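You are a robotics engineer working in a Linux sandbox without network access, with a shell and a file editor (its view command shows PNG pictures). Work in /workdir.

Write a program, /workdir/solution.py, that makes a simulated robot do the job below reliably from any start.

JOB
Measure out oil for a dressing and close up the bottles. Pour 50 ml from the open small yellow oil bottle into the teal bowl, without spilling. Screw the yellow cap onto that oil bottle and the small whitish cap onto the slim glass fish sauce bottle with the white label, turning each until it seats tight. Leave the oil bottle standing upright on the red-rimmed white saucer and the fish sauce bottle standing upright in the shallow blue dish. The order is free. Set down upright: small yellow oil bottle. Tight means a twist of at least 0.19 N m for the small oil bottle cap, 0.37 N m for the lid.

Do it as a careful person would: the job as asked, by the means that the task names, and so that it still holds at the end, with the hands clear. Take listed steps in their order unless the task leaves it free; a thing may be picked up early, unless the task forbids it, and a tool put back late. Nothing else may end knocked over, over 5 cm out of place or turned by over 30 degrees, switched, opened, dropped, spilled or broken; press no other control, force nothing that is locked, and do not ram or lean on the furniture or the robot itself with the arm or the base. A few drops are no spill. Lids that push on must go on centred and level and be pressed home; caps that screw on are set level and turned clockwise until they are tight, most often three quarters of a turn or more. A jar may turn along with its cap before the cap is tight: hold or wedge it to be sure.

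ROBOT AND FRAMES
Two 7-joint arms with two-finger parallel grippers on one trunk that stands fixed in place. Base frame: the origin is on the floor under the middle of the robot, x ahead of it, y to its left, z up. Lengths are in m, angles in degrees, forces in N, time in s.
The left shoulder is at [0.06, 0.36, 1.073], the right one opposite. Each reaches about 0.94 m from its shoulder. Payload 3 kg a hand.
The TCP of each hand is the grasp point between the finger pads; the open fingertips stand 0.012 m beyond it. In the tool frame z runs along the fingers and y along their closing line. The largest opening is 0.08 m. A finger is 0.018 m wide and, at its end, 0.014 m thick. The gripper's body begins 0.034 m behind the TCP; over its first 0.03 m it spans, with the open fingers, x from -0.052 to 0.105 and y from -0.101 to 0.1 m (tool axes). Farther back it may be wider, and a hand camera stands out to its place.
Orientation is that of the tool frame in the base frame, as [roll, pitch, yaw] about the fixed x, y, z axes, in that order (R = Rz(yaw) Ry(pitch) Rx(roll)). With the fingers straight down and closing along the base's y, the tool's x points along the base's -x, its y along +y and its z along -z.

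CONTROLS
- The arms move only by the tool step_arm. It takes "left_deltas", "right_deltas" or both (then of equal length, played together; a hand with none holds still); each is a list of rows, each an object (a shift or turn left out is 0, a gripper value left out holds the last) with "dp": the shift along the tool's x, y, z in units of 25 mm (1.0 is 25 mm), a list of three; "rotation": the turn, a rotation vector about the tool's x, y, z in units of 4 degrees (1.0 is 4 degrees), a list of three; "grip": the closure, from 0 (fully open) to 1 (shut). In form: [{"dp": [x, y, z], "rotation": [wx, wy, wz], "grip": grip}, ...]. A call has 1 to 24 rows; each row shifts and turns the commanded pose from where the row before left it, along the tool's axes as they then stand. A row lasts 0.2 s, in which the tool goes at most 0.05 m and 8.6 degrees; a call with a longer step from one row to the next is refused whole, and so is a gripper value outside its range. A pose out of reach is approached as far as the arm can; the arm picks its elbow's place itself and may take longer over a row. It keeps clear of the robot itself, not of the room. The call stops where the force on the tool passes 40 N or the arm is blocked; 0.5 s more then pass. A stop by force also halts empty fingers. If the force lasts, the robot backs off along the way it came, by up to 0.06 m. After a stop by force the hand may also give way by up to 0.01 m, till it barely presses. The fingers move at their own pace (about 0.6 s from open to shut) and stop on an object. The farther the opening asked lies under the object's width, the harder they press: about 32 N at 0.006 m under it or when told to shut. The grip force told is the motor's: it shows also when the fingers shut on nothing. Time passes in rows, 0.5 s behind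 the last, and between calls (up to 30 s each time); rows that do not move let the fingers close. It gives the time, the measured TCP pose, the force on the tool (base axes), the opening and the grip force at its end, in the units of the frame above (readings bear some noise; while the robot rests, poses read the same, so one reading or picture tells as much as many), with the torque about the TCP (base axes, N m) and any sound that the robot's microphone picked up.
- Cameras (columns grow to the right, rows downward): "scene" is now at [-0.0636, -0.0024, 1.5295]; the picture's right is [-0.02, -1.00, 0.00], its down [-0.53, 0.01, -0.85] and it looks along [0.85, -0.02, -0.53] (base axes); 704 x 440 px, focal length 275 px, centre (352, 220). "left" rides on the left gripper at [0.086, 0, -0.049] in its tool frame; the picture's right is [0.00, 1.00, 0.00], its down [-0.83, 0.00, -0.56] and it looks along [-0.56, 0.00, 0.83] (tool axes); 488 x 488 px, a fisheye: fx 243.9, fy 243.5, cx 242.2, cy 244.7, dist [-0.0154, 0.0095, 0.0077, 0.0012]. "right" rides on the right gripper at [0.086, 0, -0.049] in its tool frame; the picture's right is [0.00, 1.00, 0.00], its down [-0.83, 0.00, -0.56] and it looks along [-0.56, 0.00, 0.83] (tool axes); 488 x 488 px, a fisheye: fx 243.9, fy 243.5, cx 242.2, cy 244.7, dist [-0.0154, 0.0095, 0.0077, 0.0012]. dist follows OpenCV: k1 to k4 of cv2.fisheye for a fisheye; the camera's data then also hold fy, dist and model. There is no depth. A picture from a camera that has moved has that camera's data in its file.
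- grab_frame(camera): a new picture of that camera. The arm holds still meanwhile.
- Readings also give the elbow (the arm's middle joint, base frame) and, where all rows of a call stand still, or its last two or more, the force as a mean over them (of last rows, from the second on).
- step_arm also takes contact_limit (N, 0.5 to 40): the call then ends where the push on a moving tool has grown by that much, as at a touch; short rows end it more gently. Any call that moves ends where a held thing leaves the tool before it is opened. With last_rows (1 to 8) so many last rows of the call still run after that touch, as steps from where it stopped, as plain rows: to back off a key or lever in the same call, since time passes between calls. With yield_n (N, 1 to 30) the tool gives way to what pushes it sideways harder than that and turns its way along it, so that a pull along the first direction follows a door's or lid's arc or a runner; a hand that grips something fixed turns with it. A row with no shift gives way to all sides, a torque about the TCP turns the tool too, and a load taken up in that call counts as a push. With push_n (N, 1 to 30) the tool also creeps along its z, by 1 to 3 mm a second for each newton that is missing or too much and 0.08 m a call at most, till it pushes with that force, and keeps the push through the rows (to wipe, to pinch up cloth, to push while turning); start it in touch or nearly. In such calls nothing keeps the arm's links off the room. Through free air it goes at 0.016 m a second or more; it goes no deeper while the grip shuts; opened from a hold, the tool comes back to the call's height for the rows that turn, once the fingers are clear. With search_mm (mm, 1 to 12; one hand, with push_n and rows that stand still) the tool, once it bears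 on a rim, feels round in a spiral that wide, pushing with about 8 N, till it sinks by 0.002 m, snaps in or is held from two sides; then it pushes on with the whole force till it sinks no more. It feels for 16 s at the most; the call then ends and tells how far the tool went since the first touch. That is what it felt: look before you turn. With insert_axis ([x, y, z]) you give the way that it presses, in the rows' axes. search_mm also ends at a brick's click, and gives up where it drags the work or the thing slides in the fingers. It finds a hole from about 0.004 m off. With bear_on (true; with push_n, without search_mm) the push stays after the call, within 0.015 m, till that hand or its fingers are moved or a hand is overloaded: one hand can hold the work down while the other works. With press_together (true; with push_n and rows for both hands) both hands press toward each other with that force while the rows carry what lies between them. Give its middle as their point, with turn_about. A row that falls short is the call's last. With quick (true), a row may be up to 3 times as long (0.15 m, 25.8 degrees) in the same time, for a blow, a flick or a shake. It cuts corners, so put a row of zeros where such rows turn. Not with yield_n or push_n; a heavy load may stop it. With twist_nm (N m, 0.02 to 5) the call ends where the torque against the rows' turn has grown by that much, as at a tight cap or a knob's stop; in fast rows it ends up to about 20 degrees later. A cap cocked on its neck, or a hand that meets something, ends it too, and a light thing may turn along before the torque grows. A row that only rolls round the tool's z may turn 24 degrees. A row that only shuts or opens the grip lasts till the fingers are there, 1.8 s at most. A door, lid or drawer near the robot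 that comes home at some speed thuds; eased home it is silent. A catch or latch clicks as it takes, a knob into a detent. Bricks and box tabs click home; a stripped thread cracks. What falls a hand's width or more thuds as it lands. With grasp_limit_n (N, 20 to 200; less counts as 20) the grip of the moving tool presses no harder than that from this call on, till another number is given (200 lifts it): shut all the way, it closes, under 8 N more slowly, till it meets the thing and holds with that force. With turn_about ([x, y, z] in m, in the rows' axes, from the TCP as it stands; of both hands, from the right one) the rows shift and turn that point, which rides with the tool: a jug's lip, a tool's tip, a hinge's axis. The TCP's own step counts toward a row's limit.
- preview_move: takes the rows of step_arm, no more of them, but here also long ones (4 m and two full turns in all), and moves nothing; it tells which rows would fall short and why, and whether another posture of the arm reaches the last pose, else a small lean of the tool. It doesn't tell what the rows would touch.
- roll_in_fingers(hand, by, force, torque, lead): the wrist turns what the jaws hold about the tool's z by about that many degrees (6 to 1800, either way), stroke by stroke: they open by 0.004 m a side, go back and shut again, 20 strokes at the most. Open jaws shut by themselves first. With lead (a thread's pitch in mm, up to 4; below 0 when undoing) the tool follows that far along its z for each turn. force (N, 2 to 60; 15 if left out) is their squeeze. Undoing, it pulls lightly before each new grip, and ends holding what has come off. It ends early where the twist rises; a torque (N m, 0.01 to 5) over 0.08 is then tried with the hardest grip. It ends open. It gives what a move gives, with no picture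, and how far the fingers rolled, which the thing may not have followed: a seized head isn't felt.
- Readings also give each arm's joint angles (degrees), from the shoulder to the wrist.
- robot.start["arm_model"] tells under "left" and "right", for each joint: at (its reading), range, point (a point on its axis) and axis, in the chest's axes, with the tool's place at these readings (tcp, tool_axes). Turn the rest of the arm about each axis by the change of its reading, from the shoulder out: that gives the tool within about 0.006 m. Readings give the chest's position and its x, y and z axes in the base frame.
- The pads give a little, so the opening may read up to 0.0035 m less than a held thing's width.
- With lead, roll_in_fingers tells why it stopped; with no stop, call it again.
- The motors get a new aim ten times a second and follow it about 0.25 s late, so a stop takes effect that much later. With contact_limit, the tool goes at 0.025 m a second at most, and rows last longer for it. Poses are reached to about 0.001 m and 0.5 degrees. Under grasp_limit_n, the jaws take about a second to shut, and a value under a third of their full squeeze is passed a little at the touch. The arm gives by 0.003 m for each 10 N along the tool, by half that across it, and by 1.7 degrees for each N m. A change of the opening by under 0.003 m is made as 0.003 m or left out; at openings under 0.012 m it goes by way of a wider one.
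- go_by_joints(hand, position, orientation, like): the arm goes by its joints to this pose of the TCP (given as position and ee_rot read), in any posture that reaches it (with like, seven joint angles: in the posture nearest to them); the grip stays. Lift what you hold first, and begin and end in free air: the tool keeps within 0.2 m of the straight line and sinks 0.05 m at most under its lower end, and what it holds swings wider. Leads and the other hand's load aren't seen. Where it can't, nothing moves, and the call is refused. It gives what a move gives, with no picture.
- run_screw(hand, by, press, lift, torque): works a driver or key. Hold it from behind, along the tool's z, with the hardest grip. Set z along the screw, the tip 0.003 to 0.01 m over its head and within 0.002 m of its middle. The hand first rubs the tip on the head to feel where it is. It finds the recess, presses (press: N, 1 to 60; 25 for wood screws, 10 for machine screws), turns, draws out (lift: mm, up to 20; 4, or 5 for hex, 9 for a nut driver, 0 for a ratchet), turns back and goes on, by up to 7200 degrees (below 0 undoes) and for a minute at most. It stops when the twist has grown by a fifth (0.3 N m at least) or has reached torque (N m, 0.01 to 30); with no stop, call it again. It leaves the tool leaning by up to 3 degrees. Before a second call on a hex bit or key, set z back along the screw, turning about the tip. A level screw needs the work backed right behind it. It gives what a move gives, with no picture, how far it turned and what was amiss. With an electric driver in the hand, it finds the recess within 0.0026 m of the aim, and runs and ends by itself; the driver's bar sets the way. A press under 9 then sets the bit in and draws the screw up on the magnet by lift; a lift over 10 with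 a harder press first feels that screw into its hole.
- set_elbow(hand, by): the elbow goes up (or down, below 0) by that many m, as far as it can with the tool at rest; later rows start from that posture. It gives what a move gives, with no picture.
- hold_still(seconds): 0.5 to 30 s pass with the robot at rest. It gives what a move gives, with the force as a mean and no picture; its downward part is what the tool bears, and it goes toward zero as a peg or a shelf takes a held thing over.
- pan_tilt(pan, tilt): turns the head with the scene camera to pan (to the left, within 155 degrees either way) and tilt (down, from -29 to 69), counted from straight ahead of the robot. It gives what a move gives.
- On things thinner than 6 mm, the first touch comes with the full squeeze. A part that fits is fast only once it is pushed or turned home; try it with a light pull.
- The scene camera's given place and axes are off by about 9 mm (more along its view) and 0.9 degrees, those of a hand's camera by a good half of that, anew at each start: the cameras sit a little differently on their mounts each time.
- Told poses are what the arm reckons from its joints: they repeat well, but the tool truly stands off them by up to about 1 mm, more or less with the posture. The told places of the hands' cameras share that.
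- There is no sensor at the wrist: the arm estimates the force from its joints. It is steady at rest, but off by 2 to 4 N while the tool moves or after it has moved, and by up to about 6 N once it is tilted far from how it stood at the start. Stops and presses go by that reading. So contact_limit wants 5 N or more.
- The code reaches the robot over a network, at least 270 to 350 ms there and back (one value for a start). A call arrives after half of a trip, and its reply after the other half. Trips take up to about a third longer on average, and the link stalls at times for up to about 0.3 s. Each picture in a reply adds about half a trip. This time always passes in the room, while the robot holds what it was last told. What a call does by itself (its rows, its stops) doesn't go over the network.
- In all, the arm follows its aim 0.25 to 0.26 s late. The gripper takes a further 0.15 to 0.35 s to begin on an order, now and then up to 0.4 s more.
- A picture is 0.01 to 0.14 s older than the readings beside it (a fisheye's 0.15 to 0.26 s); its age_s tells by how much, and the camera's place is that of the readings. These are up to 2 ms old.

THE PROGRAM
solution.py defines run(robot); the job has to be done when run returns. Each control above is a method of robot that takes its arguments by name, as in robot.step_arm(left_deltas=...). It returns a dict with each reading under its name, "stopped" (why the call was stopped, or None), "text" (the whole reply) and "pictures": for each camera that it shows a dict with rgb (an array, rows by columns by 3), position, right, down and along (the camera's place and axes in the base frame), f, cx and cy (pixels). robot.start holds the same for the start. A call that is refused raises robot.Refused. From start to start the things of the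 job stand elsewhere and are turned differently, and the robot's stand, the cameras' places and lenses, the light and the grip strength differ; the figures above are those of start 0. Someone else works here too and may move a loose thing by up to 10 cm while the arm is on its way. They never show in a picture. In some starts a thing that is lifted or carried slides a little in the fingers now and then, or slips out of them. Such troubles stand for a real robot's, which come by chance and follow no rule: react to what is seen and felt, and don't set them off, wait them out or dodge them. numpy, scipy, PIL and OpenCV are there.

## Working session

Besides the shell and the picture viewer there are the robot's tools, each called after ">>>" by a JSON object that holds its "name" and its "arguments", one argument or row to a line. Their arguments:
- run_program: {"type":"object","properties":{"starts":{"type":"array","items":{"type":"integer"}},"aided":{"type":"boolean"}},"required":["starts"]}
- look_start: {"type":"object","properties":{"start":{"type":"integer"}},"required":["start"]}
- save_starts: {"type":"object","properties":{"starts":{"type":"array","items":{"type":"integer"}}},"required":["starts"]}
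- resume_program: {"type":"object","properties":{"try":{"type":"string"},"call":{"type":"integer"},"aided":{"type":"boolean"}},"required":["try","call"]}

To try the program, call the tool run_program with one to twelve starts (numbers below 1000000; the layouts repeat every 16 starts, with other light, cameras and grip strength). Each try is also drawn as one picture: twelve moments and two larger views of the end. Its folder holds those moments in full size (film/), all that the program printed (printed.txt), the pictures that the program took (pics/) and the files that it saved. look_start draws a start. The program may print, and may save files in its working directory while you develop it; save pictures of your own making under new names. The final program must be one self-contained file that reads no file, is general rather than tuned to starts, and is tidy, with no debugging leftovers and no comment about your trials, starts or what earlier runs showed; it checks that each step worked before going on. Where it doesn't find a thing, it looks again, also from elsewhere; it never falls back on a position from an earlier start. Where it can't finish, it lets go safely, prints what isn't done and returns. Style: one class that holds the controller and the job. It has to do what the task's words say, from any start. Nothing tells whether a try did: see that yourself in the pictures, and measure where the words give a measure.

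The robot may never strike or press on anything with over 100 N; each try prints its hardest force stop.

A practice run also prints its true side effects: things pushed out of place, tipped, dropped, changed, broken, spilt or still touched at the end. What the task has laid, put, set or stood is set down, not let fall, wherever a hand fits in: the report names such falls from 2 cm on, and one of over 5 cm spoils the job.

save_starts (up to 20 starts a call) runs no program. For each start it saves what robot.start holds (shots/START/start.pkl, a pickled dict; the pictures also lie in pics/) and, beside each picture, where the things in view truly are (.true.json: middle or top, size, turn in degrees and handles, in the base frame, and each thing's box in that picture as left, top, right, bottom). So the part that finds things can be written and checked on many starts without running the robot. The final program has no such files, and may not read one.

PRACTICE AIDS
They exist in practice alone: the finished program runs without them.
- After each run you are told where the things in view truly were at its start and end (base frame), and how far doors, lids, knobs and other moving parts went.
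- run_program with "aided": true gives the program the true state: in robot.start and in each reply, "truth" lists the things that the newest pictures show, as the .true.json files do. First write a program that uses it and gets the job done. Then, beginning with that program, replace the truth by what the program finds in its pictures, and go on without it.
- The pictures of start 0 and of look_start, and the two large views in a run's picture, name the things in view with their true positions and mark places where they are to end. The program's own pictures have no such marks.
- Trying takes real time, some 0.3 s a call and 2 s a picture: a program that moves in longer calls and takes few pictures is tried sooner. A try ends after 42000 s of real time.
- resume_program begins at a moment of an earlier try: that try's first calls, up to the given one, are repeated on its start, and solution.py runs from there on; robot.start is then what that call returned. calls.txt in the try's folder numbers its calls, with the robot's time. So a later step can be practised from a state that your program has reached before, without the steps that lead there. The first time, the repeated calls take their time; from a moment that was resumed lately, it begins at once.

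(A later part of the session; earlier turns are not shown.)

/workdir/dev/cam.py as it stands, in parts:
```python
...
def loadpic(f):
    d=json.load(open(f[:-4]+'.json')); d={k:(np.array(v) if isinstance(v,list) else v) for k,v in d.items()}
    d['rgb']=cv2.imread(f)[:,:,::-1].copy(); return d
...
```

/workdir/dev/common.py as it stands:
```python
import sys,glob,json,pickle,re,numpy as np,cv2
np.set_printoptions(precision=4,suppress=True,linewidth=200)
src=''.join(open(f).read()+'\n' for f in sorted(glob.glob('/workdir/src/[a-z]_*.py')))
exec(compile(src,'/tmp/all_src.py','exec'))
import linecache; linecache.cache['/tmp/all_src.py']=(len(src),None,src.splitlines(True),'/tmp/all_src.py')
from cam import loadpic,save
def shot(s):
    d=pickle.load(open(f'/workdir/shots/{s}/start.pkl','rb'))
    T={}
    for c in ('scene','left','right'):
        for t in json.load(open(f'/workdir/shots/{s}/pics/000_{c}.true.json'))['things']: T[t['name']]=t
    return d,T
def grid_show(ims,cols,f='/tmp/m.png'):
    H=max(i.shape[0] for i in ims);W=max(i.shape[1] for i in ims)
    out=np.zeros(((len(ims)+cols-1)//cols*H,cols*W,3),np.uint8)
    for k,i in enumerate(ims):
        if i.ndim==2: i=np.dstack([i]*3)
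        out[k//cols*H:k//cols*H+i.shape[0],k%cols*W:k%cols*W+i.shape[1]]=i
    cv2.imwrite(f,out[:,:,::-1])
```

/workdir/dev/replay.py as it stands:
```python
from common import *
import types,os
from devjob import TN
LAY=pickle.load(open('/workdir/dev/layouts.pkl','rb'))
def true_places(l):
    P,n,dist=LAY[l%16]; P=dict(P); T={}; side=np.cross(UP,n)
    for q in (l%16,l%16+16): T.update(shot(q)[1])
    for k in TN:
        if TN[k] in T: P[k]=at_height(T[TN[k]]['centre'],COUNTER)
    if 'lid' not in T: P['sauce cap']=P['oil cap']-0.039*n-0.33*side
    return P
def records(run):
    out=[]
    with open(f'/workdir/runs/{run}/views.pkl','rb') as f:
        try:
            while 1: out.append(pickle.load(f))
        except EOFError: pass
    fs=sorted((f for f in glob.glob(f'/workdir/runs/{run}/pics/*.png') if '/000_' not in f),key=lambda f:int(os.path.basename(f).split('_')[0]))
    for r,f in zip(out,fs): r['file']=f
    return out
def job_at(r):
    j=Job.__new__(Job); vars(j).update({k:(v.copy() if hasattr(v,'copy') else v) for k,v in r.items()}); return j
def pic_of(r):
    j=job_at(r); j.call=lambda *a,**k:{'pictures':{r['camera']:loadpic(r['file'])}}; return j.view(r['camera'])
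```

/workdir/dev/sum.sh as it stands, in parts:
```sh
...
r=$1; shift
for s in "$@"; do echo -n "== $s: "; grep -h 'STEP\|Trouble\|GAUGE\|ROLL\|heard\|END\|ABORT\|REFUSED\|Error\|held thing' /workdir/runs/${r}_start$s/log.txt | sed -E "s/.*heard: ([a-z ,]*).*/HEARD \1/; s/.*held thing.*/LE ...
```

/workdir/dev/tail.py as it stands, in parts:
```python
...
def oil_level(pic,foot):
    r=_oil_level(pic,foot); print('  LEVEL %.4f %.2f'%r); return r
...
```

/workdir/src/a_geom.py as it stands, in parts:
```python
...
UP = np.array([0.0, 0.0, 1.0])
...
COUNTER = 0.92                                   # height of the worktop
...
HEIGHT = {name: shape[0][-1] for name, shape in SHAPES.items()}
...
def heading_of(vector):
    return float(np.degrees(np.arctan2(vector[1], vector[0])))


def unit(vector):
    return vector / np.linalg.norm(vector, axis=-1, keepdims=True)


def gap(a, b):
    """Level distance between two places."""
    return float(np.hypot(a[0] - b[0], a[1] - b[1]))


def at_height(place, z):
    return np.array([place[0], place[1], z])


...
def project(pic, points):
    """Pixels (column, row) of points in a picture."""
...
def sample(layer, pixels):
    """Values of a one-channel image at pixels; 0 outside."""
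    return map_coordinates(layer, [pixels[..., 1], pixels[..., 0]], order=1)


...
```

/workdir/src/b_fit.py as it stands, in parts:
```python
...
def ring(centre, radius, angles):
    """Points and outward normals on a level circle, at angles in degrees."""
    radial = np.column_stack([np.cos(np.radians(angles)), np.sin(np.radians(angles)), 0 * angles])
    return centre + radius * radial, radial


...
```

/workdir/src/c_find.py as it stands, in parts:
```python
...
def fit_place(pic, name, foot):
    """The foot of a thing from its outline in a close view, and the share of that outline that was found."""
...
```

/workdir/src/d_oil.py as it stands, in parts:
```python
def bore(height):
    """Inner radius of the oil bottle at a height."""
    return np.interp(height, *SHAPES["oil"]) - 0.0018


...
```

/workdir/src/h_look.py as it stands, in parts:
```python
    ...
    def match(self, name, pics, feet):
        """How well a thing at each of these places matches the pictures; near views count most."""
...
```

```bash
cd /workdir; for s in 2 14; do grep -v ' pic \|TRACK' runs/013_start$s/log.txt | grep -B4 -A3 -m2 'crack' | cut -c1-210; echo; done
```

```text
52 step_ l t68.6 w4 [0.7956, 0.1894, 1.0201] F [-2.4, 2.0, 2.0] Tz 0.19 0.26 g 0.0798 0.0 q [0, 35, 2, 98, 110, 68, 43]   
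  FIT oil [ 1.8 -2.3] 0.83
  FIT oil [ 1.8 -2.3] 0.83
54 step_ l t70.8 w7 [0.8183, 0.1483, 1.0194] F [-1.7, 1.2, 2.1] Tz 0.15 0.22 g 0.0798 0.0 q [3, 39, 3, 91, 112, 64, 44]   
55 step_ l t72.6 w9 [0.8185, 0.1485, 1.0201] F [-0.9, 2.2, 2.6] Tz 0.09 0.22 g 0.0591 27.4 q [3, 39, 3, 91, 112, 64, 44] {'grasp_limit_n': 30}  EXTRA ['heard: crack']
    INHAND oil [23. -0.  1.] 0 0.3
  LIE [66.1 -0.1  1.4] [ 0.998 -0.003 -0.064] 0.53
57 step_ l t74.5 w8 [0.8185, 0.1488, 1.0584] F [-2.8, 1.6, -3.2] Tz 0.28 0.15 g 0.0589 27.2 q [3, 35, 3, 91, 110, 63, 47]   
--
279 step_ l t396.6 w6 [0.7928, 0.1832, 1.0187] F [-2.8, 1.8, 2.5] Tz 0.16 0.06 g 0.0796 0.1 q [5, 31, -1, 103, 123, 61, 37]   
  FIT oil [ 3.3 -2.9] 0.86
  FIT oil [ 3.3 -2.9] 0.86
281 step_ l t398.8 w8 [0.8202, 0.1475, 1.0196] F [-3.0, 2.3, 1.7] Tz 0.09 0.08 g 0.0796 0.0 q [8, 36, 0, 95, 124, 57, 39]   
282 step_ l t400.6 w10 [0.8204, 0.1472, 1.0204] F [-3.0, 4.0, 3.6] Tz 0.02 0.09 g 0.0559 28.1 q [8, 36, 0, 95, 124, 57, 39] {'grasp_limit_n': 30}  EXTRA ['heard: crack']
283 step_ l t402.0 w7 [0.8203, 0.147, 1.0597] F [-1.9, 1.1, -3.3] Tz -0.04 0.19 g 0.0559 28.7 q [8, 32, 1, 95, 122, 55, 42]   
    INHAND oil [22.  0.  1.] 0 0.0
    INHAND oil [22.  0.  1.] 0 0.0

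27 step_ l t30.5 w4 [0.5187, 0.156, 1.0205] F [0.6, 1.8, -2.0] Tz -0.19 0.0 g 0.0799 0.0 q [34, -2, 9, 151, -117, 75, -27]   
  FIT oil [-1.   0.5] 0.81
  FIT oil [-1.   0.5] 0.82
29 step_ l t32.8 w6 [0.5643, 0.1713, 1.0201] F [0.4, 1.6, -2.5] Tz -0.11 -0.02 g 0.0799 0.0 q [30, 2, 6, 147, -123, 72, -26]   
30 step_ l t35.2 w9 [0.5639, 0.1708, 1.0207] F [-0.1, 1.7, 0.9] Tz -0.2 0.0 g 0.0583 27.5 q [30, 2, 6, 147, -123, 73, -26] {'grasp_limit_n': 30}  EXTRA ['heard: crack']
    INHAND oil [22. -0.  4.] 0 0.5
  LIE [62.2 -0.1  4.5] [ 0.997 -0.016 -0.074] 0.58
32 step_ l t37.1 w7 [0.5645, 0.1711, 1.0589] F [1.6, 1.0, -5.8] Tz -0.11 0.09 g 0.0581 27.2 q [30, -3, 6, 147, -122, 69, -30]   
```

```bash
cd /workdir; for s in 0 1 2 3 4 5 6 7 8 9 12 14; do echo -n "$s: "; grep "grasp_limit_n': 30" runs/013_start$s/log.txt | sed -E "s/^[0-9]+ step_ (.) .* g ([0-9.]+) ([0-9.]+) q [^}]*\}(.*)/\1 \2 \3\4/; s/EXTRA.*/CRACK/; s/0\.0//; s/ +$//" | head -12 | tr '\n' ','; echo; done; grep -l crack runs/0*/printed.txt runs/0*/log.txt 2>/dev/null; grep -n "grasp_limit" dev/devjob.py dev/lib.py | head
```

```text
0: l 608 26.2,l 607 26.3,l 617 29.6,r 612 29.8,l 59 31.1,
1: l 617 23.5,l 601 24.1,l 594 25.4,
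2: l 61 24.7,l 591 27.4  CRACK,l 559 28.1  CRACK,r 57 25.9,l 584 30.3,
3: l 618 25.6,l 609 26.2,l 63 25.6,r 633 28.8,l 6 27.2,
4: l 626 28.2,l 621 28.2,l 621 26.7,r 643 28.0,r 64 27.9,r 64 26.4,l 616 26.7,
5: l 637 26.0,l 637 26.1,l 638 25.2,l 637 26.3,l 637 25.7,l 637 26.8,l 637 26.8,l 637 25.1,l 637 25.5,l 637 26.2,l 637 26.5,l 637 25.3,
6: r 636 24.7,r 636 23.8,r 636 24.9,l 631 23.2,r 648 23.2,l 626 23.0,
7: l 634 23.4,l 634 22.7,l 634 22.7,r 646 23.3,l 628 24.6,
8: l 645 22.9,l 643 23.0,l 643 24.1,l 645 24.9,r 647 24.0,l 647 25.0,
9: l 631 28.2,l 629 28.6,l 629 27.9,r 634 27.6,l 631 28.2,
12: l 64 24.7,l 64 24.8,l 64 24.5,l 643 23.7,r 64 25.3,l 64 24.5,
14: l 583 27.5  CRACK,r 567 26.8,l 61 32.7,
runs/013_start14/log.txt
runs/013_start2/log.txt
```

```bash
cd /workdir; grep -v ' pic \|TRACK' runs/013_start5/log.txt | sed -n '8,64p' | sed -E "s/ Tz [^g]*g/ g/; s/ q \[[^]]*\]//; s/STOP.*/STOP/" | cut -c1-130; ls runs/013_start5; ls runs | head -30 | tr '\n' ' '
```

```text
16 step_ l t22.2 w5 [0.5782, 0.0484, 1.1505] F [-1.4, -2.6, -1.8] g 0.08 0.0   
20 step_ l t25.2 w6 [0.5775, 0.0482, 1.0602] F [-0.4, -1.9, -2.3] g 0.08 0.1   
  FIT oil [-1.   0.9] 0.88
  FIT oil [-1.   0.9] 0.88
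  LEVEL 0.1478 0.09
25 step_ l t28.8 w5 [0.621, 0.0559, 1.021] F [-0.4, -1.1, -3.1] g 0.08 0.0   
  FIT oil [-1.3  0.2] 0.82
  FIT oil [-1.3  0.2] 0.82
  LEVEL 0.1435 0.20
GAUGE 503.8 poured 0.0 gain 1.00 None
27 step_ l t30.3 w4 [0.614, 0.0539, 1.0201] F [0.4, -1.8, -2.9] g 0.08 0.0   
  FIT oil [-0.8  0.4] 0.83
  FIT oil [-0.8  0.4] 0.83
29 step_ l t32.5 w5 [0.6627, 0.0578, 1.0191] F [-1.2, -1.9, -1.8] g 0.08 0.0   
30 step_ l t34.5 w7 [0.6628, 0.0577, 1.0198] F [-1.3, -2.5, -3.0] g 0.0637 26.0 {'grasp_limit_n': 30}  
    INHAND oil [23. -0.  3.] 0 0.0
  LIE [69.   1.4  4.1] [ 0.999  0.015 -0.034] 0.80
32 step_ l t36.4 w7 [0.6624, 0.0579, 1.0598] F [-0.7, -1.4, -8.3] g 0.0637 26.0   
    INHAND oil [23.  0.  3.] 0 0.0
    INHAND oil [23.  0.  3.] 0 0.0
    INHAND oil [23.  0.  3.] 0 0.0
  LIE [68.8  1.4  4. ] [ 0.999  0.012 -0.038] 0.80
36 step_ l t40.0 w10 [0.664, 0.0669, 1.0481] F [-0.1, 1.5, -8.3] g 0.0637 26.4   
    INHAND oil [23. -0.  4.] 0 0.0
    INHAND oil [23. -0.  4.] 0 0.0
    INHAND oil [23. -0.  4.] 0 0.0
  LIE [69.2  1.4  4.2] [ 0.999  0.017 -0.029] 0.86
40 step_ l t45.8 w64 [0.6662, 0.0688, 1.0149] F [0.0, 0.0, -5.9] g 0.0638 26.1   
    INHAND oil [23.  0.  2.] 72 72.2
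    INHAND oil [23. -1.  3.] 72 72.2
    INHAND oil [23. -1.  3.] 72 72.2
  LIE [69.3  1.5  4. ] [ 0.999  0.008 -0.052] 0.86
44 step_ l t51.6 w272 [0.666, 0.0675, 1.0154] F [0.3, 1.2, -6.9] g 0.0638 26.1   
45 step_ l t56.8 w57 [0.663, 0.0584, 1.0609] F [-0.3, 0.5, -8.1] g 0.0637 26.0   
46 step_ l t57.8 w6 [0.6618, 0.0567, 1.0495] F [0.0, -0.8, -5.7] g 0.0637 25.9   
47 step_ l t62.5 w22 [0.6633, 0.057, 1.0196] F [0.4, -1.2, -4.9] g 0.0637 25.6 {'contact_limit': 7} STOP
48 step_ l t63.9 w7 [0.6621, 0.0572, 1.02] F [1.2, -1.4, -2.8] g 0.0797 0.0   
49 step_ l t65.5 w6 [0.6158, 0.0542, 1.0195] F [1.0, -1.0, -3.8] g 0.0797 0.0   
50 step_ l t66.5 w3 [0.621, 0.0554, 1.0215] F [-1.5, -3.0, -3.4] g 0.0797 0.0   
    TRUTH MOVED oil [0.689, 0.07, 1.02] [0.666, 0.057, 1.043] 0
  FIT oil [-0.9  0.5] 0.81
  FIT oil [-0.9  0.5] 0.82
  LEVEL 0.1350 0.13
GAUGE 473.4 poured 30.3 gain 0.94 (503.7909531821255, 34.0)
52 step_ l t68.0 w4 [0.6146, 0.0548, 1.0202] F [-1.0, -1.2, -1.9] g 0.0797 0.1   
  FIT oil [-0.7  0.9] 0.80
  FIT oil [-0.7  0.9] 0.80
54 step_ l t70.1 w6 [0.6619, 0.0577, 1.0195] F [-1.4, -0.6, -3.4] g 0.0797 0.1   
55 step_ l t72.3 w9 [0.6622, 0.058, 1.0199] F [-1.3, -1.0, -2.7] g 0.0637 26.1 {'grasp_limit_n': 30}  
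    INHAND oil [23.  0.  4.] 0 0.0
  LIE [69.   1.4  5.3] [ 0.999  0.019 -0.031] 0.83
57 step_ l t74.2 w7 [0.6626, 0.0579, 1.0602] F [0.3, -1.9, -8.6] g 0.0637 26.2   
    INHAND oil [23.  0.  4.] 0 0.2
    INHAND oil [23.  0.  3.] 0 0.2
    INHAND oil [23.  0.  4.] 0 0.2
  LIE [68.8  1.5  5.2] [ 0.999  0.017 -0.035] 0.80
61 step_ l t77.6 w10 [0.6638, 0.0676, 1.0484] F [-0.5, -0.8, -7.2] g 0.0637 26.3   
calls.txt
film
film.png
log.txt
pics
plan229.pkl
plan451.pkl
plan673.pkl
plan7.pkl
plan895.pkl
printed.txt
solution.py
views.pkl
002_start0 003_start0 004_start0 005_start0 006_start12 006_start4 006_start6 006_start7 008_start0 008_start112 008_start128 008_start144 008_start16 008_start160 008_start176 008_start32 008_start48 008_start64 008_start80 008_start96 009_start0 009_start112 009_start128 009_start144 009_start16 009_start160 009_start176 009_start32 009_start48 009_start64 
```

```bash
cd /workdir/dev; cat > t26.py <<'E'
from replay import *
# gauge pictures
def gauges(run): return [r for r in records(run) if 'gauge' in r['stack']]
if __name__=='__main__':
  ims=[]
  for a in sys.argv[1:]:
    run,k=a.split(':'); r=gauges(run)[int(k)]; pic=pic_of(r); foot,_=fit_place(pic,'oil',r['places']['oil'])
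    l,c=oil_level(pic,foot); im=pic['rgb'].copy(); im=cv2.resize(im,None,fx=2,fy=2,interpolation=cv2.INTER_CUBIC)
    for p in project(pic,ring(foot+l*UP,bore(l),heading_of(foot-pic['position'])+np.array([-55,0,55]))[0]): cv2.circle(im,tuple(int(x) for x in 2*p+0.5),1,(255,0,0),-1)
    print(a,r['file'][-20:],'%.4f %.2f'%(l,c),pic['position'][2]-foot[2]); ims.append(im[0:560,268:708])
  grid_show(ims,4)
E
python t26.py 013_start5:0 013_start5:1 013_start5:2 013_start5:20
```

```text
013_start5:0 t5/pics/028_left.png 0.1435 0.20 0.18621810577039333
013_start5:1 t5/pics/059_left.png 0.1350 0.13 0.18672620969907539
013_start5:2 t5/pics/089_left.png 0.1360 0.10 0.1872259102605418
013_start5:20 t5/pics/601_left.png 0.1331 0.11 0.18492164304503622
```

View /tmp/m.png

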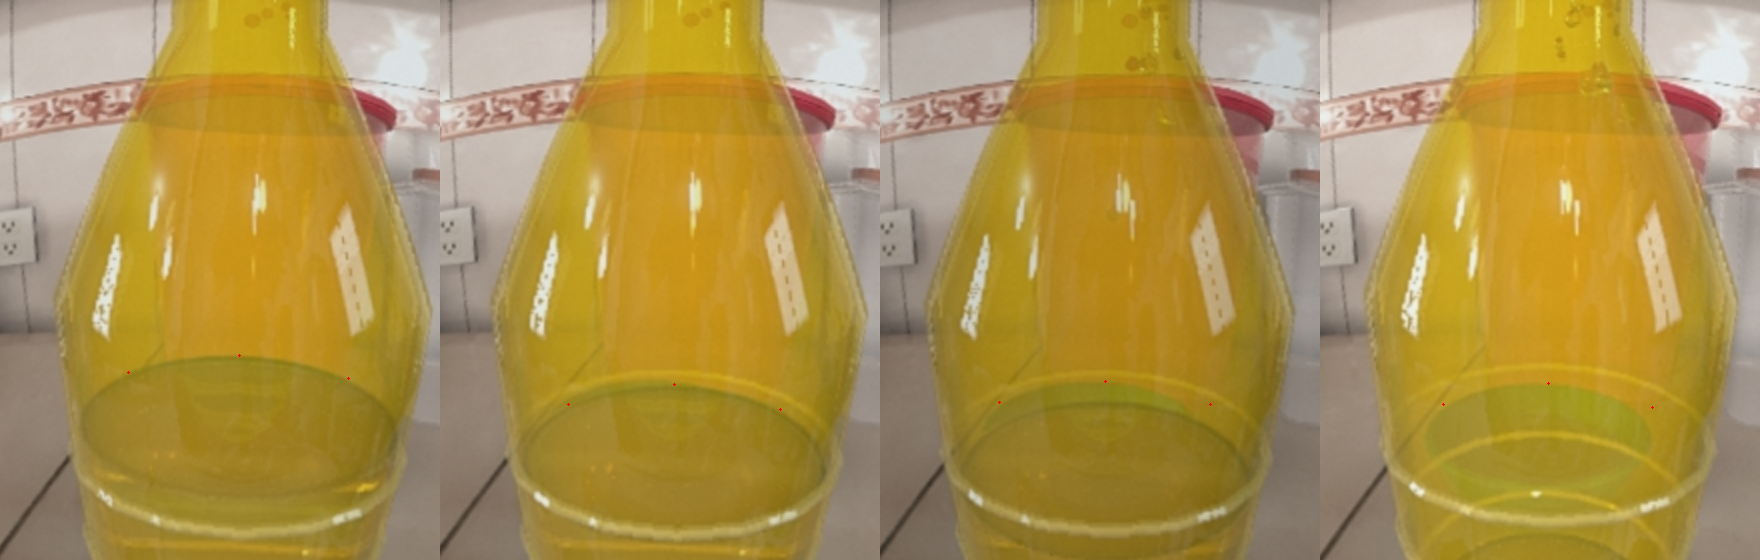

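```bash
cd /workdir/dev; cat > t27.py <<'E'
from replay import *
# close sauce pictures
def close(run,name='sauce'):
    out=[]
    for r in records(run):
        if 'locate' in r['stack'] and name in r['T'] and 'pick_cap' not in r['stack'] and gap(r['places'][name],r['state'][r['camera']+'_position'])<0.105:
            r['true']=np.array(r['T'][name]['centre'])-HEIGHT[name]/2*UP; r['run']=run; out.append(r)
    return out
if __name__=='__main__':
  ims=[]
  for s in sys.argv[1:]:
    out=[]
    for r in close('013_start'+s):
        pic=pic_of(r); f,sh=fit_place(pic,'sauce',r['places']['sauce']); c='sauce' in r['caps_on']
        out.append('%s%s%.0f,%.0f %.2f'%('c' if c else '','d' if r['true'][2]>0.922 else '',*(1000*(f-r['true']))[:2],sh))
        if sh<0.5 and (not ims or last!=s): ims.append(pic['rgb'][40:400,142:342]); last=s
    print(s,' | '.join(out))
  grid_show(ims,8)
E
python t27.py 0 1 2 3 4 6 7 8 9 12 14
```

```text
0 0,1 0.80 | 1,1 0.85 | 26,-4 0.16 | 1,-1 0.75 | 0,-1 0.61 | c0,0 0.50 | c1,1 0.49 | c2,-1 0.99 | c1,0 0.91 | cd2,-1 1.16
1 1,-0 0.77 | 1,-1 0.63 | c-1,1 0.54 | c-0,1 0.44
2 1,-1 0.82 | 0,-2 0.51 | 0,-0 0.77 | 0,0 0.73 | 1,0 0.64 | c0,1 0.59 | c0,0 0.65 | cd2,5 0.49 | cd5,-4 0.85
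3 0,0 0.89 | -0,1 0.82 | 0,1 0.65 | -0,-1 0.79 | 0,-1 0.96 | c-0,0 0.59 | c-0,-0 0.55 | cd0,-1 0.57
4 1,0 1.02 | 1,-1 0.91 | 23,13 0.26 | 0,-0 0.89 | 1,-1 0.87 | c0,1 0.56 | c1,2 0.52 | cd0,-0 0.46 | cd5,-5 0.71 | cd4,-6 0.68 | cd-3,3 0.56 | cd-0,-0 0.93
6 1,0 0.98 | 0,-0 0.70 | c0,1 0.50 | c0,1 0.56 | cd1,1 0.62
7 0,2 0.88 | 0,1 0.76 | -0,3 0.77 | -1,0 0.70 | -1,-1 0.77 | c0,3 0.65 | c0,2 0.63 | cd-0,0 0.49 | cd8,-2 0.61 | cd9,-2 0.54 | cd5,-1 0.60 | cd-5,-27 0.17
8 -2,3 0.43 | -1,2 0.57 | -1,4 0.66 | 1,-0 0.73 | 1,-0 0.50 | c-0,3 0.68 | c-0,1 0.57 | cd1,2 0.60
9 1,3 0.67 | 1,2 0.58 | 0,2 0.59 | -0,1 0.58 | 0,1 0.44 | -0,1 0.73 | 0,1 0.49 | c-1,-1 0.46 | c-0,1 0.74 | cd-1,-1 0.51
12 -2,6 0.58 | -1,4 0.65 | -1,7 0.67 | 2,1 0.72 | 2,-0 0.65 | c-3,5 0.47 | c-3,6 0.41 | c-3,3 0.48 | c-3,2 0.49 | c-3,5 0.46
14 0,-1 0.94 | 0,0 0.65 | 0,-2 0.76 | 1,-1 0.75 | 0,-1 0.70 | c-1,2 0.51 | c-1,3 0.50 | c-2,2 0.55 | c-0,3 0.48 | c-1,0 0.56 | c-1,2 0.47 | c-1,2 0.56 | c-0,2 0.47 | c-2,2 0.58 | c-0,3 0.50 | cd-0,0 0.54
```

View /tmp/m.png

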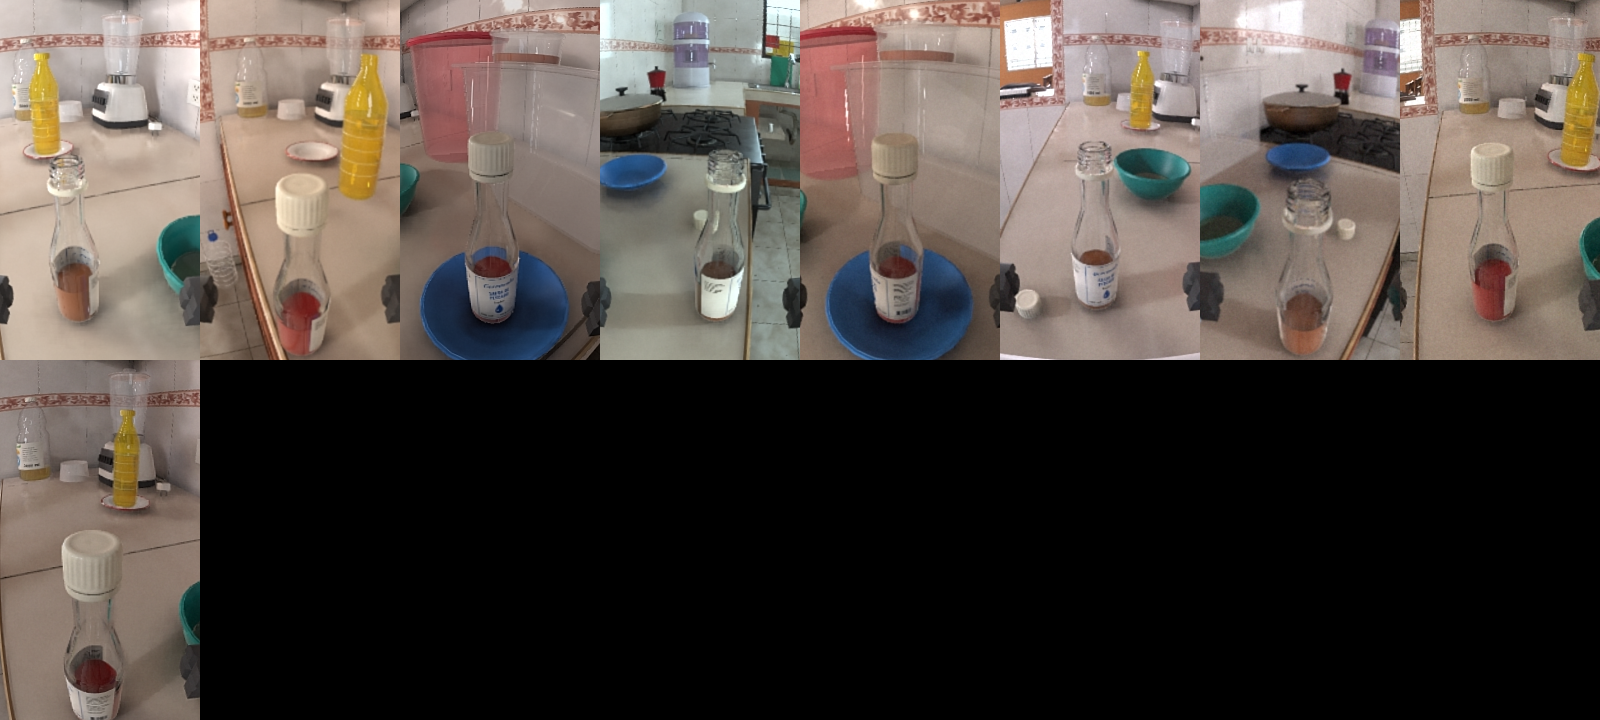

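```bash
cd /workdir; cat > dev/ctx.sh <<'E'
#!/bin/bash
# ctx.sh run pattern before after [nth]
grep -v ' pic ' /workdir/runs/$1/log.txt | uniq | sed -E "s/ Tz [^g]*g/ g/; s/ q \[[^]]*\]//; s/STOP.*hand\): the (force|torque|held|arm).*/STOP \1/; s/step_ //; s/ w[0-9]+//; s/[][',{}]//g; s/ +/ /g; s/([ -])0\./\1./g" | { [ -z "$TR" ] && grep -v 'TRACK[^(]*$' || cat; } > /tmp/ctx.txt
n=$(grep -n "$2" /tmp/ctx.txt | sed -n "${5:-1}p" | cut -d: -f1); sed -n "$((n-$3>0?n-$3:1)),$((n+$4))p" /tmp/ctx.txt | cut -c1-200
E
chmod +x dev/ctx.sh; dev/ctx.sh 013_start0 Trouble 12 3; echo; dev/ctx.sh 013_start4 Trouble 9 10; echo; grep -h "TRUTH MOVED" runs/013_start*/log.txt | grep -v 'MOVED oil \[\|MOVED sauce \[' | grep -v cap | head
```

```text
282 r t396.9 .7047 -.0795 1.0998 F -1.1 -2.2 -2.7 g .0214 32.1 
 INHAND sauce -46. -1. 2. 0 .1
285 r t399.8 .6851 -.0006 1.0993 F -3.0 -.9 -3.8 g .0214 32.0 
 INHAND sauce -46. . 2. 0 .1
288 r t402.2 .6856 -.0013 1.0808 F -1.9 -.6 -1.8 g .0214 32.0 
289 r t406.8 .686 -.0008 1.0505 F -1.2 -2.1 -2.3 g .0214 31.8 contact_limit: 7 STOP force
290 r t408.4 .686 -.0009 1.0502 F -1.2 -2.3 -1.7 g .0799 .1 
291 r t410.1 .6646 -.0435 1.0505 F -.5 .1 1.6 g .0799 .1 
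292 r t411.5 .6488 -.0804 1.061 F -.8 -2.5 -2.6 g .0799 .0 
 TRUTH MOVED sauce .686 .001 1.053 .669 .009 1.004 0
 FIT sauce 25.7 -4.2 .16
 FIT sauce -.5 2.4 .48
Trouble: the fish sauce bottle cant be made out where it should be.
294 r t415.1 .6233 -.0765 1.3087 F -.5 .1 -1.8 g .0799 .0 
295 go_by r t419.3 .4485 -.4531 1.3399 F -1.6 -.4 .6 g .0799 .0 
299 go_by l t423.2 .6511 .4315 1.3103 F .9 -.9 -.1 g .0799 .0 

 SEARCH | bowl .87/0.42 5.7 1.3 | oil .73/0.45 4.3 1.3 | dish .91/0.46 6.4 -.8
3 go_by l t4.9 .4513 .4421 1.34 F -2.6 .4 .7 g .0799 .2 
4 go_by r t7.8 .4585 -.3896 1.3398 F 1.4 -.2 1.2 g .0799 .0 
 SEARCH | saucer 1.10/0.14 -.5 -.5 | sauce .77/0.44 7. 2.1 | oil cap .94/0.02 4. 2.1 | sauce cap .72/0.36 -3.7 .7
STEP carry sauce () t8 plan 4s rating: 1.6 hand: left heading: -76.2 height: .13 end: -76.2 cost: .0 bowl5.7 2.2 oil4.3 1.3 dish 6.4 -.8 saucer-.5 -.5 sauce7. 2.1 oil cap4. 2.1 sauce cap-3.7 .7
8 go_by l t19.5 .6108 -.14 1.3093 F -2.0 -1.7 -3.2 g .0799 .1 
 TRACK | bowl .88 | oil .76<0.85@23 | dish .92 | saucer .15<0.25@33 | sauce .79 | oil cap .85 | sauce cap .61 | ( saucer)
Trouble: the saucer is no longer where it was.
12 l t22.4 .61 -.1387 1.3108 F -2.1 -1.4 -3.7 g .0799 .0 
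13 go_by l t26.6 .4514 .4424 1.34 F -1.0 .4 -.8 g .0799 .0 
STEP carry sauce () t27 plan 4s rating: 1.6 hand: left heading: -76.2 height: .13 end: -76.2 cost: .0 bowl4.2 4.4 oil4.3 1.3 dish 6.4 -.8 saucer-.5 -.5 sauce7. 2.1 oil cap4. 2.1 sauce cap-3.7 .7
17 go_by l t36.6 .6107 -.1394 1.3103 F -3.7 -2.1 -.6 g .0799 .0 
21 l t39.9 .6105 -.1394 1.24 F -4.8 -1.9 -1.7 g .0799 .0 
25 l t43.1 .6099 -.1388 1.1497 F -1.2 -2.9 -1.4 g .0799 .1 
29 l t46.3 .6111 -.14 1.0598 F -5.4 -2.7 -2.7 g .0799 .1 
 FIT sauce 1.4 .3 1.02
 FIT sauce 1. -.9 .98
34 l t50.2 .6134 -.1802 1.0599 F -1.5 -2.3 -2.1 g .0799 .1 
```

```bash
cd /workdir; dev/ctx.sh 013_start4 "TRUTH MOVED sauce" 10 3; echo; dev/ctx.sh 013_start4 "didnt go" 32 1; echo;  dev/ctx.sh 013_start4 "slipped" 12 8
```

```text
 INHAND sauce -47. . 1. 0 .0
41 l t59.5 .6255 -.0932 1.1006 F -2.5 -1.5 -5.7 g .0216 33.9 
 INHAND sauce -47. -. 2. 0 .0
44 l t62.9 .6204 .0383 1.1005 F -2.9 -4.0 -4.3 g .0216 34.1 
 INHAND sauce -46. -. 1. 0 .0
47 l t65.3 .6208 .0384 1.0787 F -3.4 -2.8 -2.2 g .0216 34.5 
48 l t69.7 .6212 .0388 1.0504 F -3.9 -1.2 -.8 g .0216 34.0 contact_limit: 7 STOP force
49 l t71.3 .6208 .0386 1.0505 F -2.1 -1.6 -1.3 g .0799 .1 
50 l t72.9 .6097 .0841 1.0502 F -2.5 -3.1 -1.8 g .0799 .1 
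51 l t74.3 .5993 .1231 1.0596 F -2.7 -3.1 -2.6 g .0799 .0 
 TRUTH MOVED sauce .621 .037 1.054 .603 .031 1.004 0
 FIT sauce 23.3 12.6 .26
 FIT sauce -.9 -1. .80
53 l t77.9 .6003 .1226 1.3104 F -1.9 -2.5 -2.7 g .0799 .0 

336 l t481.6 .6654 .2323 1.0506 F -3.6 .6 -3.2 g .0799 .1 
 INHAND oil 13. -1. 3. 0 .1
 INHAND oil 13. -1. 3. 0 .1
 FIT oil cap .1 -.2 1.00
340 l t484.7 .6627 .2308 .9633 F -.5 3.2 -1.2 g .0799 .0 
 INHAND oil 13. -1. 4. 0 .1
 FIT oil cap .7 -.5 1.00
342 l t487.0 .6624 .2307 .964 F -.4 3.4 -1.3 g .0551 .0 
343 l t488.4 .6621 .2307 .9337 F -3.2 2.0 .7 g .0551 .1 
344 l t490.3 .662 .2306 .9339 F -3.0 2.1 3.0 g .0348 34.1 grasp_limit_n: 200 
345 l t491.5 .6618 .2306 .9338 F -3.1 2.0 .6 g .0497 .0 
346 l t495.0 .6638 .231 .9332 F -1.5 -.4 -.7 g .0497 .1 
347 l t496.8 .6634 .2304 .9335 F -1.1 -.5 -.5 g .0346 33.7 grasp_limit_n: 200 
348 l t502.4 .6644 .0906 1.2299 F -1.8 1.2 -1.3 g .0343 33.1 
349 l t504.0 .6649 .069 1.1987 F -1.4 1.2 -.7 g .0343 32.8 
350 l t505.0 .6659 .068 1.2021 F -2.2 1.1 -1.3 g .0343 33.3 
 INHAND oil 13. -1. 4. 0 .1
 INHAND oil cap -1. -. 8. 0 .3
 NECK oil -.1 -.1 1.2 -.3
352 l t508.8 .6642 .069 1.202 F -3.0 1.8 -1.4 g .0343 32.7 
 INHAND oil 13. -1. 4. 0 .1
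 INHAND oil cap -1. -. 10. 0 .4
 NECK oil -1.1 .8 .1 .6
354 l t510.6 .6648 .0693 1.1878 F -3.8 1.3 -.3 g .0343 32.3 
355 l t513.5 .6641 .0694 1.1754 F -3.1 -.4 -1.5 g .0343 32.6 contact_limit: 6 STOP force
356 l t515.1 .6638 .0693 1.1753 F -3.2 .0 -.9 g .0343 32.5 contact_limit: 6 STOP force
357 l t532.5 .6648 .0664 1.1756 F -2.6 6.7 5.8 g .0343 32.7 push_n: 8 search_mm: 6 EXTRA the left tool went since the first touch: .0006 -.003 .0002
358 l t533.7 .6648 .063 1.1911 F -2.8 2.0 -2.6 g .0343 32.6 
359 l t534.7 .6644 .0667 1.1959 F -1.4 1.4 -3.0 g .0343 32.3 
360 l t540.4 .6639 .1665 1.2292 F -2.9 1.3 -1.2 g .0343 33.1 
361 l t544.2 .663 .2299 .9637 F -2.3 .4 2.1 g .0343 32.7 
362 l t548.2 .6634 .2304 .938 F -2.3 .3 -.3 g .0343 32.8 contact_limit: 6 STOP force
Trouble: the oil cap didnt go over the bottles mouth.
363 l t549.6 .6634 .2304 .938 F -2.0 .3 -.9 g .0451 .0 

 FIT oil cap -.7 . 1.00
401 l t599.0 .664 .2293 .9638 F -1.3 .6 .4 g .0799 .0 
 INHAND oil 14. -. 4. 0 .0
 FIT oil cap -.2 -.5 1.00
403 l t601.0 .6637 .2291 .9637 F -.9 1.0 -.2 g .0551 .0 
404 l t602.2 .6635 .2285 .9339 F -1.6 1.1 1.4 g .0551 .1 
405 l t604.0 .6632 .2281 .9342 F -1.8 1.0 1.4 g .0348 34.4 grasp_limit_n: 200 
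406 l t605.5 .6632 .228 .9343 F -1.9 1.2 1.3 g .0489 .1 
407 l t608.7 .6646 .2292 .934 F -1.5 .1 -.9 g .0489 .0 
408 l t610.6 .6645 .229 .9342 F -1.3 .0 -.8 g .0343 34.0 grasp_limit_n: 200 
409 l t612.4 .6641 .2289 1.0671 F -.9 .8 -2.5 g .0 24.1 STOP held
410 l t614.0 .6641 .2287 1.0672 F -.7 .8 -2.5 g .0797 .1 
Trouble: the oil cap slipped out of the left hand.
411 l t616.0 .6643 .2292 1.2308 F -1.9 .2 .2 g .0797 .1 
412 go_by l t618.2 .451 .4427 1.3397 F -.8 .0 -.8 g .0797 .1 
413 r t619.7 .665 .0647 1.0294 F .2 -.6 1.4 g .0799 .0 
414 r t623.1 .6291 -.0177 1.3104 F -.8 -1.5 1.5 g .0799 .0 
415 go_by r t627.1 .4591 -.3893 1.3395 F .2 -1.3 2.3 g .0799 .0 
419 go_by l t631.6 .5794 .424 1.3098 F -3.7 1.5 -1.4 g .0797 .0 
 TRUTH MOVED oil cap .664 .229 .927 .665 .238 .927 0
421 go_by l t634.0 .5957 .1745 1.3104 F -1.6 .1 .1 g .0797 .0 
```

```bash
cd /workdir; for s in 0 1 2 3 4 6 7 8 9 12 14; do echo -n "$s: "; grep "INHAND\|grasp_limit" runs/013_start$s/log.txt | python3 -c "
import sys,re
first={};out=[]
for l in sys.stdin:
    if 'grasp' in l: first={}; continue
    m=re.match(r'\s*INHAND (.*) \[(.*)\] (\S+) (\S+)',l); v=[float(x) for x in m[2].split()]+[float(m[3] if m[3]!='None' else 0)-float(m[4])]
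    k=m[1]
    if k not in first: first[k]=v
    if max(abs(a-b) for a,b in zip(v[:3],first[k]))>2.5 or abs(v[3])>1.1: out.append('%s %s>%s@%s'%(k,','.join('%.0f'%x for x in first[k]),','.join('%.0f'%x for x in v),m[4])); first[k]=v
print(' | '.join(out[:9]))"; done; dev/ctx.sh 013_start7 "Trouble" 8 0;  grep -h LIE runs/013_start{14,1}/log.txt | cut -c1-60 | head -16
```

```text
0: 
1: 
2: sauce -46,1,3,0>-50,-0,4,0@0.0
3: 
4: 
6: 
7: 
8: 
9: 
12: sauce cap 1,-1,4,-0>0,2,4,-0@0.2
14: 
45 l t58.7 .5987 .1023 1.0596 F -.7 -2.6 -4.8 g .0634 23.9 
46 l t59.7 .5989 .1021 1.0503 F -.1 -1.9 -4.9 g .0634 23.2 
47 l t64.2 .5998 .1021 1.0204 F -.3 -2.6 -5.4 g .0634 23.1 contact_limit: 7 STOP force
48 l t65.7 .5998 .102 1.0205 F -.5 -2.9 -1.6 g .08 .0 
49 l t67.3 .5516 .1007 1.0209 F -.2 -1.4 -1.3 g .08 .0 
50 l t68.3 .5559 .1001 1.0101 F -.8 -1.4 -1.2 g .08 .1 
 TRUTH MOVED oil .62 .102 1.018 .604 .102 1.043 0
 FIT oil -.3 . .49
Trouble: the oil bottle cant be made out where it should be.
  LIE [62.2 -0.1  4.5] [ 0.997 -0.016 -0.074] 0.58
  LIE [62.3 -0.1  4.6] [ 0.997 -0.015 -0.071] 0.56
  LIE [62.4 -0.2  4.6] [ 0.998 -0.014 -0.066] 0.58
  LIE [62.1 -0.1  4.4] [ 0.996 -0.014 -0.083] 0.64
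  LIE [67.7 -0.6  4.3] [ 0.999 -0.033 -0.002] 0.48
  LIE [67.8 -0.5  4.3] [ 1.    -0.031  0.003] 0.47
  LIE [67.8 -0.4  4.2] [ 1.    -0.026 -0.008] 0.48
  LIE [67.8  0.9  4.7] [ 0.998 -0.017 -0.059] 0.50
  LIE [68.4 -0.4  3.3] [ 0.999 -0.031 -0.011] 0.48
  LIE [68.3 -0.6  3.5] [ 0.999 -0.041  0.005] 0.47
  LIE [68.2 -0.4  3.3] [ 1.    -0.026 -0.017] 0.50
  LIE [66.8  0.9  3.6] [ 0.997 -0.024 -0.07 ] 0.48
  LIE [68.6 -0.4  2.7] [ 0.999 -0.03  -0.023] 0.48
  LIE [68.6 -0.3  2.6] [ 0.999 -0.022 -0.028] 0.48
  LIE [68.7 -0.4  2.9] [ 0.999 -0.04  -0.001] 0.47
  LIE [67.1  1.   3. ] [ 0.997 -0.026 -0.078] 0.47
```

```bash
cd /workdir/dev; cat vol.py | head -30; grep -l "bowl" t*.py; cat > t28.py <<'E'
from t26 import *
# unwrapped far wall
def unwrap(pic,foot,lo,hi,span=85):
    levels=np.arange(hi,lo,-0.0002); radial=ring(np.zeros(3),1.0,heading_of(foot-pic["position"])+np.linspace(span,-span,130))[0]
    px=project(pic,foot+levels[:,None,None]*UP+bore(levels)[:,None,None]*radial)
    return np.dstack([sample(pic['rgb'][...,c].astype(float),px) for c in range(3)])
if __name__=='__main__':
  ims=[]
  for s in sys.argv[1:]:
    for k,r in enumerate(gauges(s)[:4]):
        pic=pic_of(r); foot,sh=fit_place(pic,'oil',r['places']['oil']); l,c=oil_level(pic,foot)
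        if k==0: l0=l
        im=unwrap(pic,foot,l0-0.03,l0+0.012); im=np.clip((im-im.mean((0,1)))*2.2+[150,130,40],0,255).astype(np.uint8).copy()
        y=int(round((l0+0.012-l)/0.0002)); im[y,:8]=im[y,-8:]=(255,0,0); cv2.putText(im,'%s %.1f %.2f'%(s[9:],l*1000,c),(2,12),0,0.42,(255,255,255)); ims.append(np.pad(im,((0,3),(0,3),(0,0))))
  grid_show(ims,12)
E
python t28.py 013_start{0,1,2,3,4,5,6,7,8,9,12,14}
```

```text
import numpy as np
H=np.arange(0.002,0.246,0.0005)+0.00025
RAD=np.interp(H,[0,0.17,0.22,0.246],[0.0335,0.0335,0.012,0.012])
def kept(tilt):
    t=np.radians(tilt); x=np.clip((0.012-(0.246-H)/np.tan(t))/RAD,-1,1)
    return (RAD**2*(np.arccos(x)-x*np.sqrt(1-x*x))).sum()*0.0005*1e6
def upright(h): return (np.pi*RAD[H<h]**2).sum()*0.0005*1e6
if __name__=='__main__':
    for t in range(50,92,3): print(t,round(kept(t)),end='; ')
    print([ (h,round(upright(h))) for h in (0.1,0.12,0.14,0.15,0.17)])
t12.py
t2.py
t20.py
t7.py
tail.py
```

View /tmp/m.png

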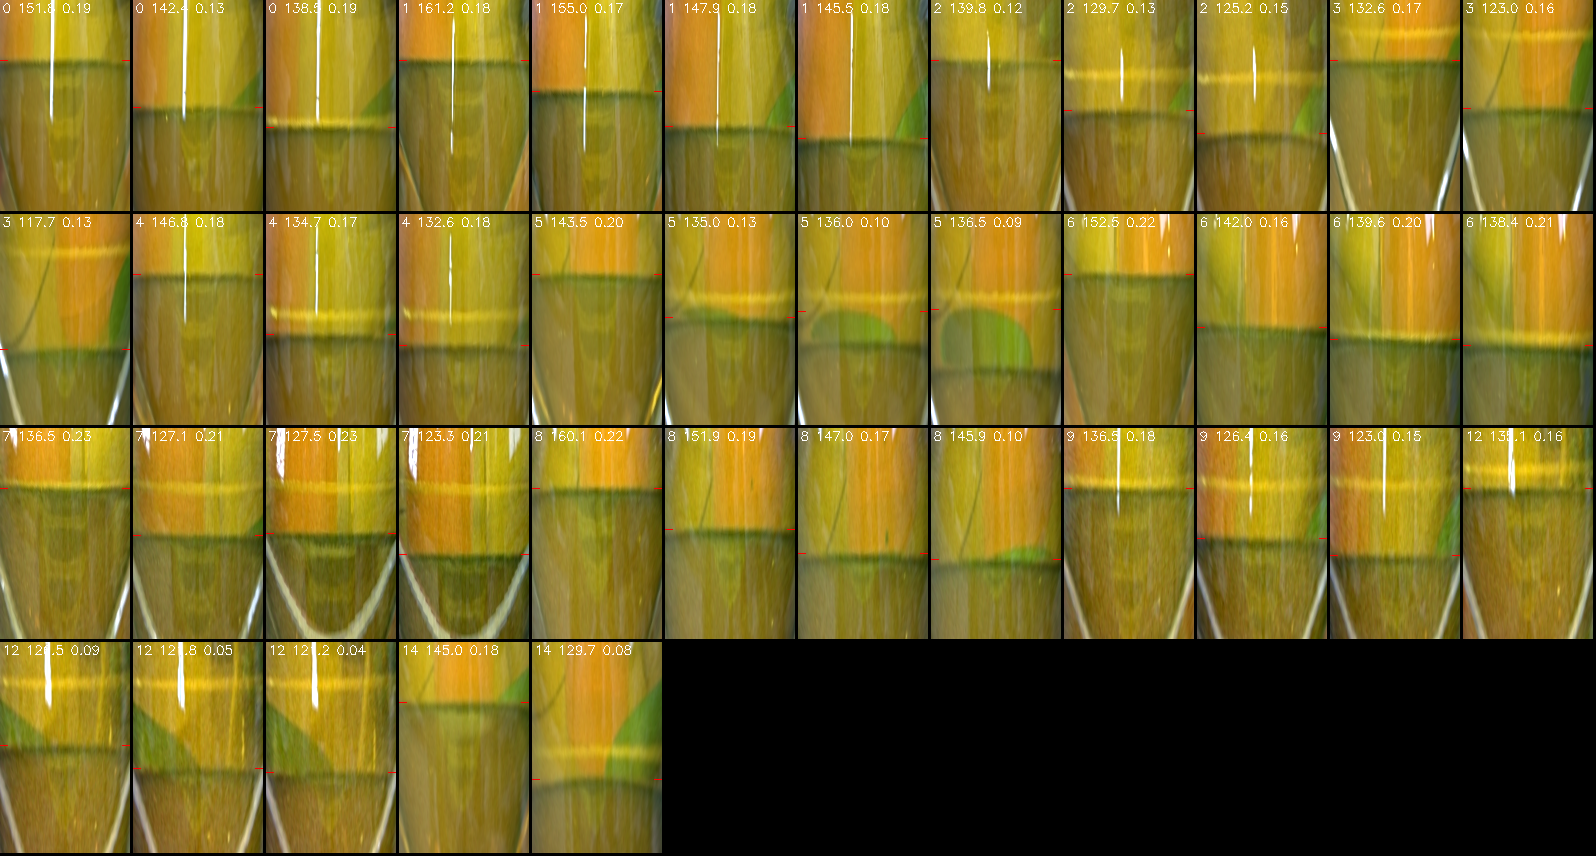

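```bash
cd /workdir/dev; cat > /tmp/x.py <<'E'
from t26 import *
ims=[]
for s,ks in ((14,(0,1)),(2,(0,1,2)),(1,(0,3)),(0,(2,))):
    g=gauges('013_start%d'%s)
    for k in ks: ims.append(loadpic(g[k]['file'])['rgb'][0:440,130:355])
grid_show(ims,8)
for s in (0,1,2,3,4,5,6,7,8,9,12,14):
    out=[]
    for r in gauges('013_start%d'%s)[:5]:
        pic=pic_of(r); f,sh=fit_place(pic,'oil',r['places']['oil']); t=at_height(r['T']['oil']['centre'],COUNTER); u=unit((t-pic['position'])*[1,1,0])
        out.append('%+.1f %.2f L%.1f/%.1f'%(1000*(f-t)@u,sh,1000*oil_level(pic,f)[0],1000*oil_level(pic,f-u*((f-t)@u))[0]))
    print(s,' | '.join(out))
E
PYTHONPATH=. python /tmp/x.py
```

```text
Traceback (most recent call last):
  File "/tmp/x.py", line 1, in <module>
    from t26 import *
  File "/workdir/dev/t26.py", line 1, in <module>
    from replay import *
  File "/workdir/dev/replay.py", line 1, in <module>
    from common import *
  File "/workdir/dev/common.py", line 1, in <module>
    import sys,glob,json,pickle,re,numpy as np,cv2
ModuleNotFoundError: No module named 'cv2'
```

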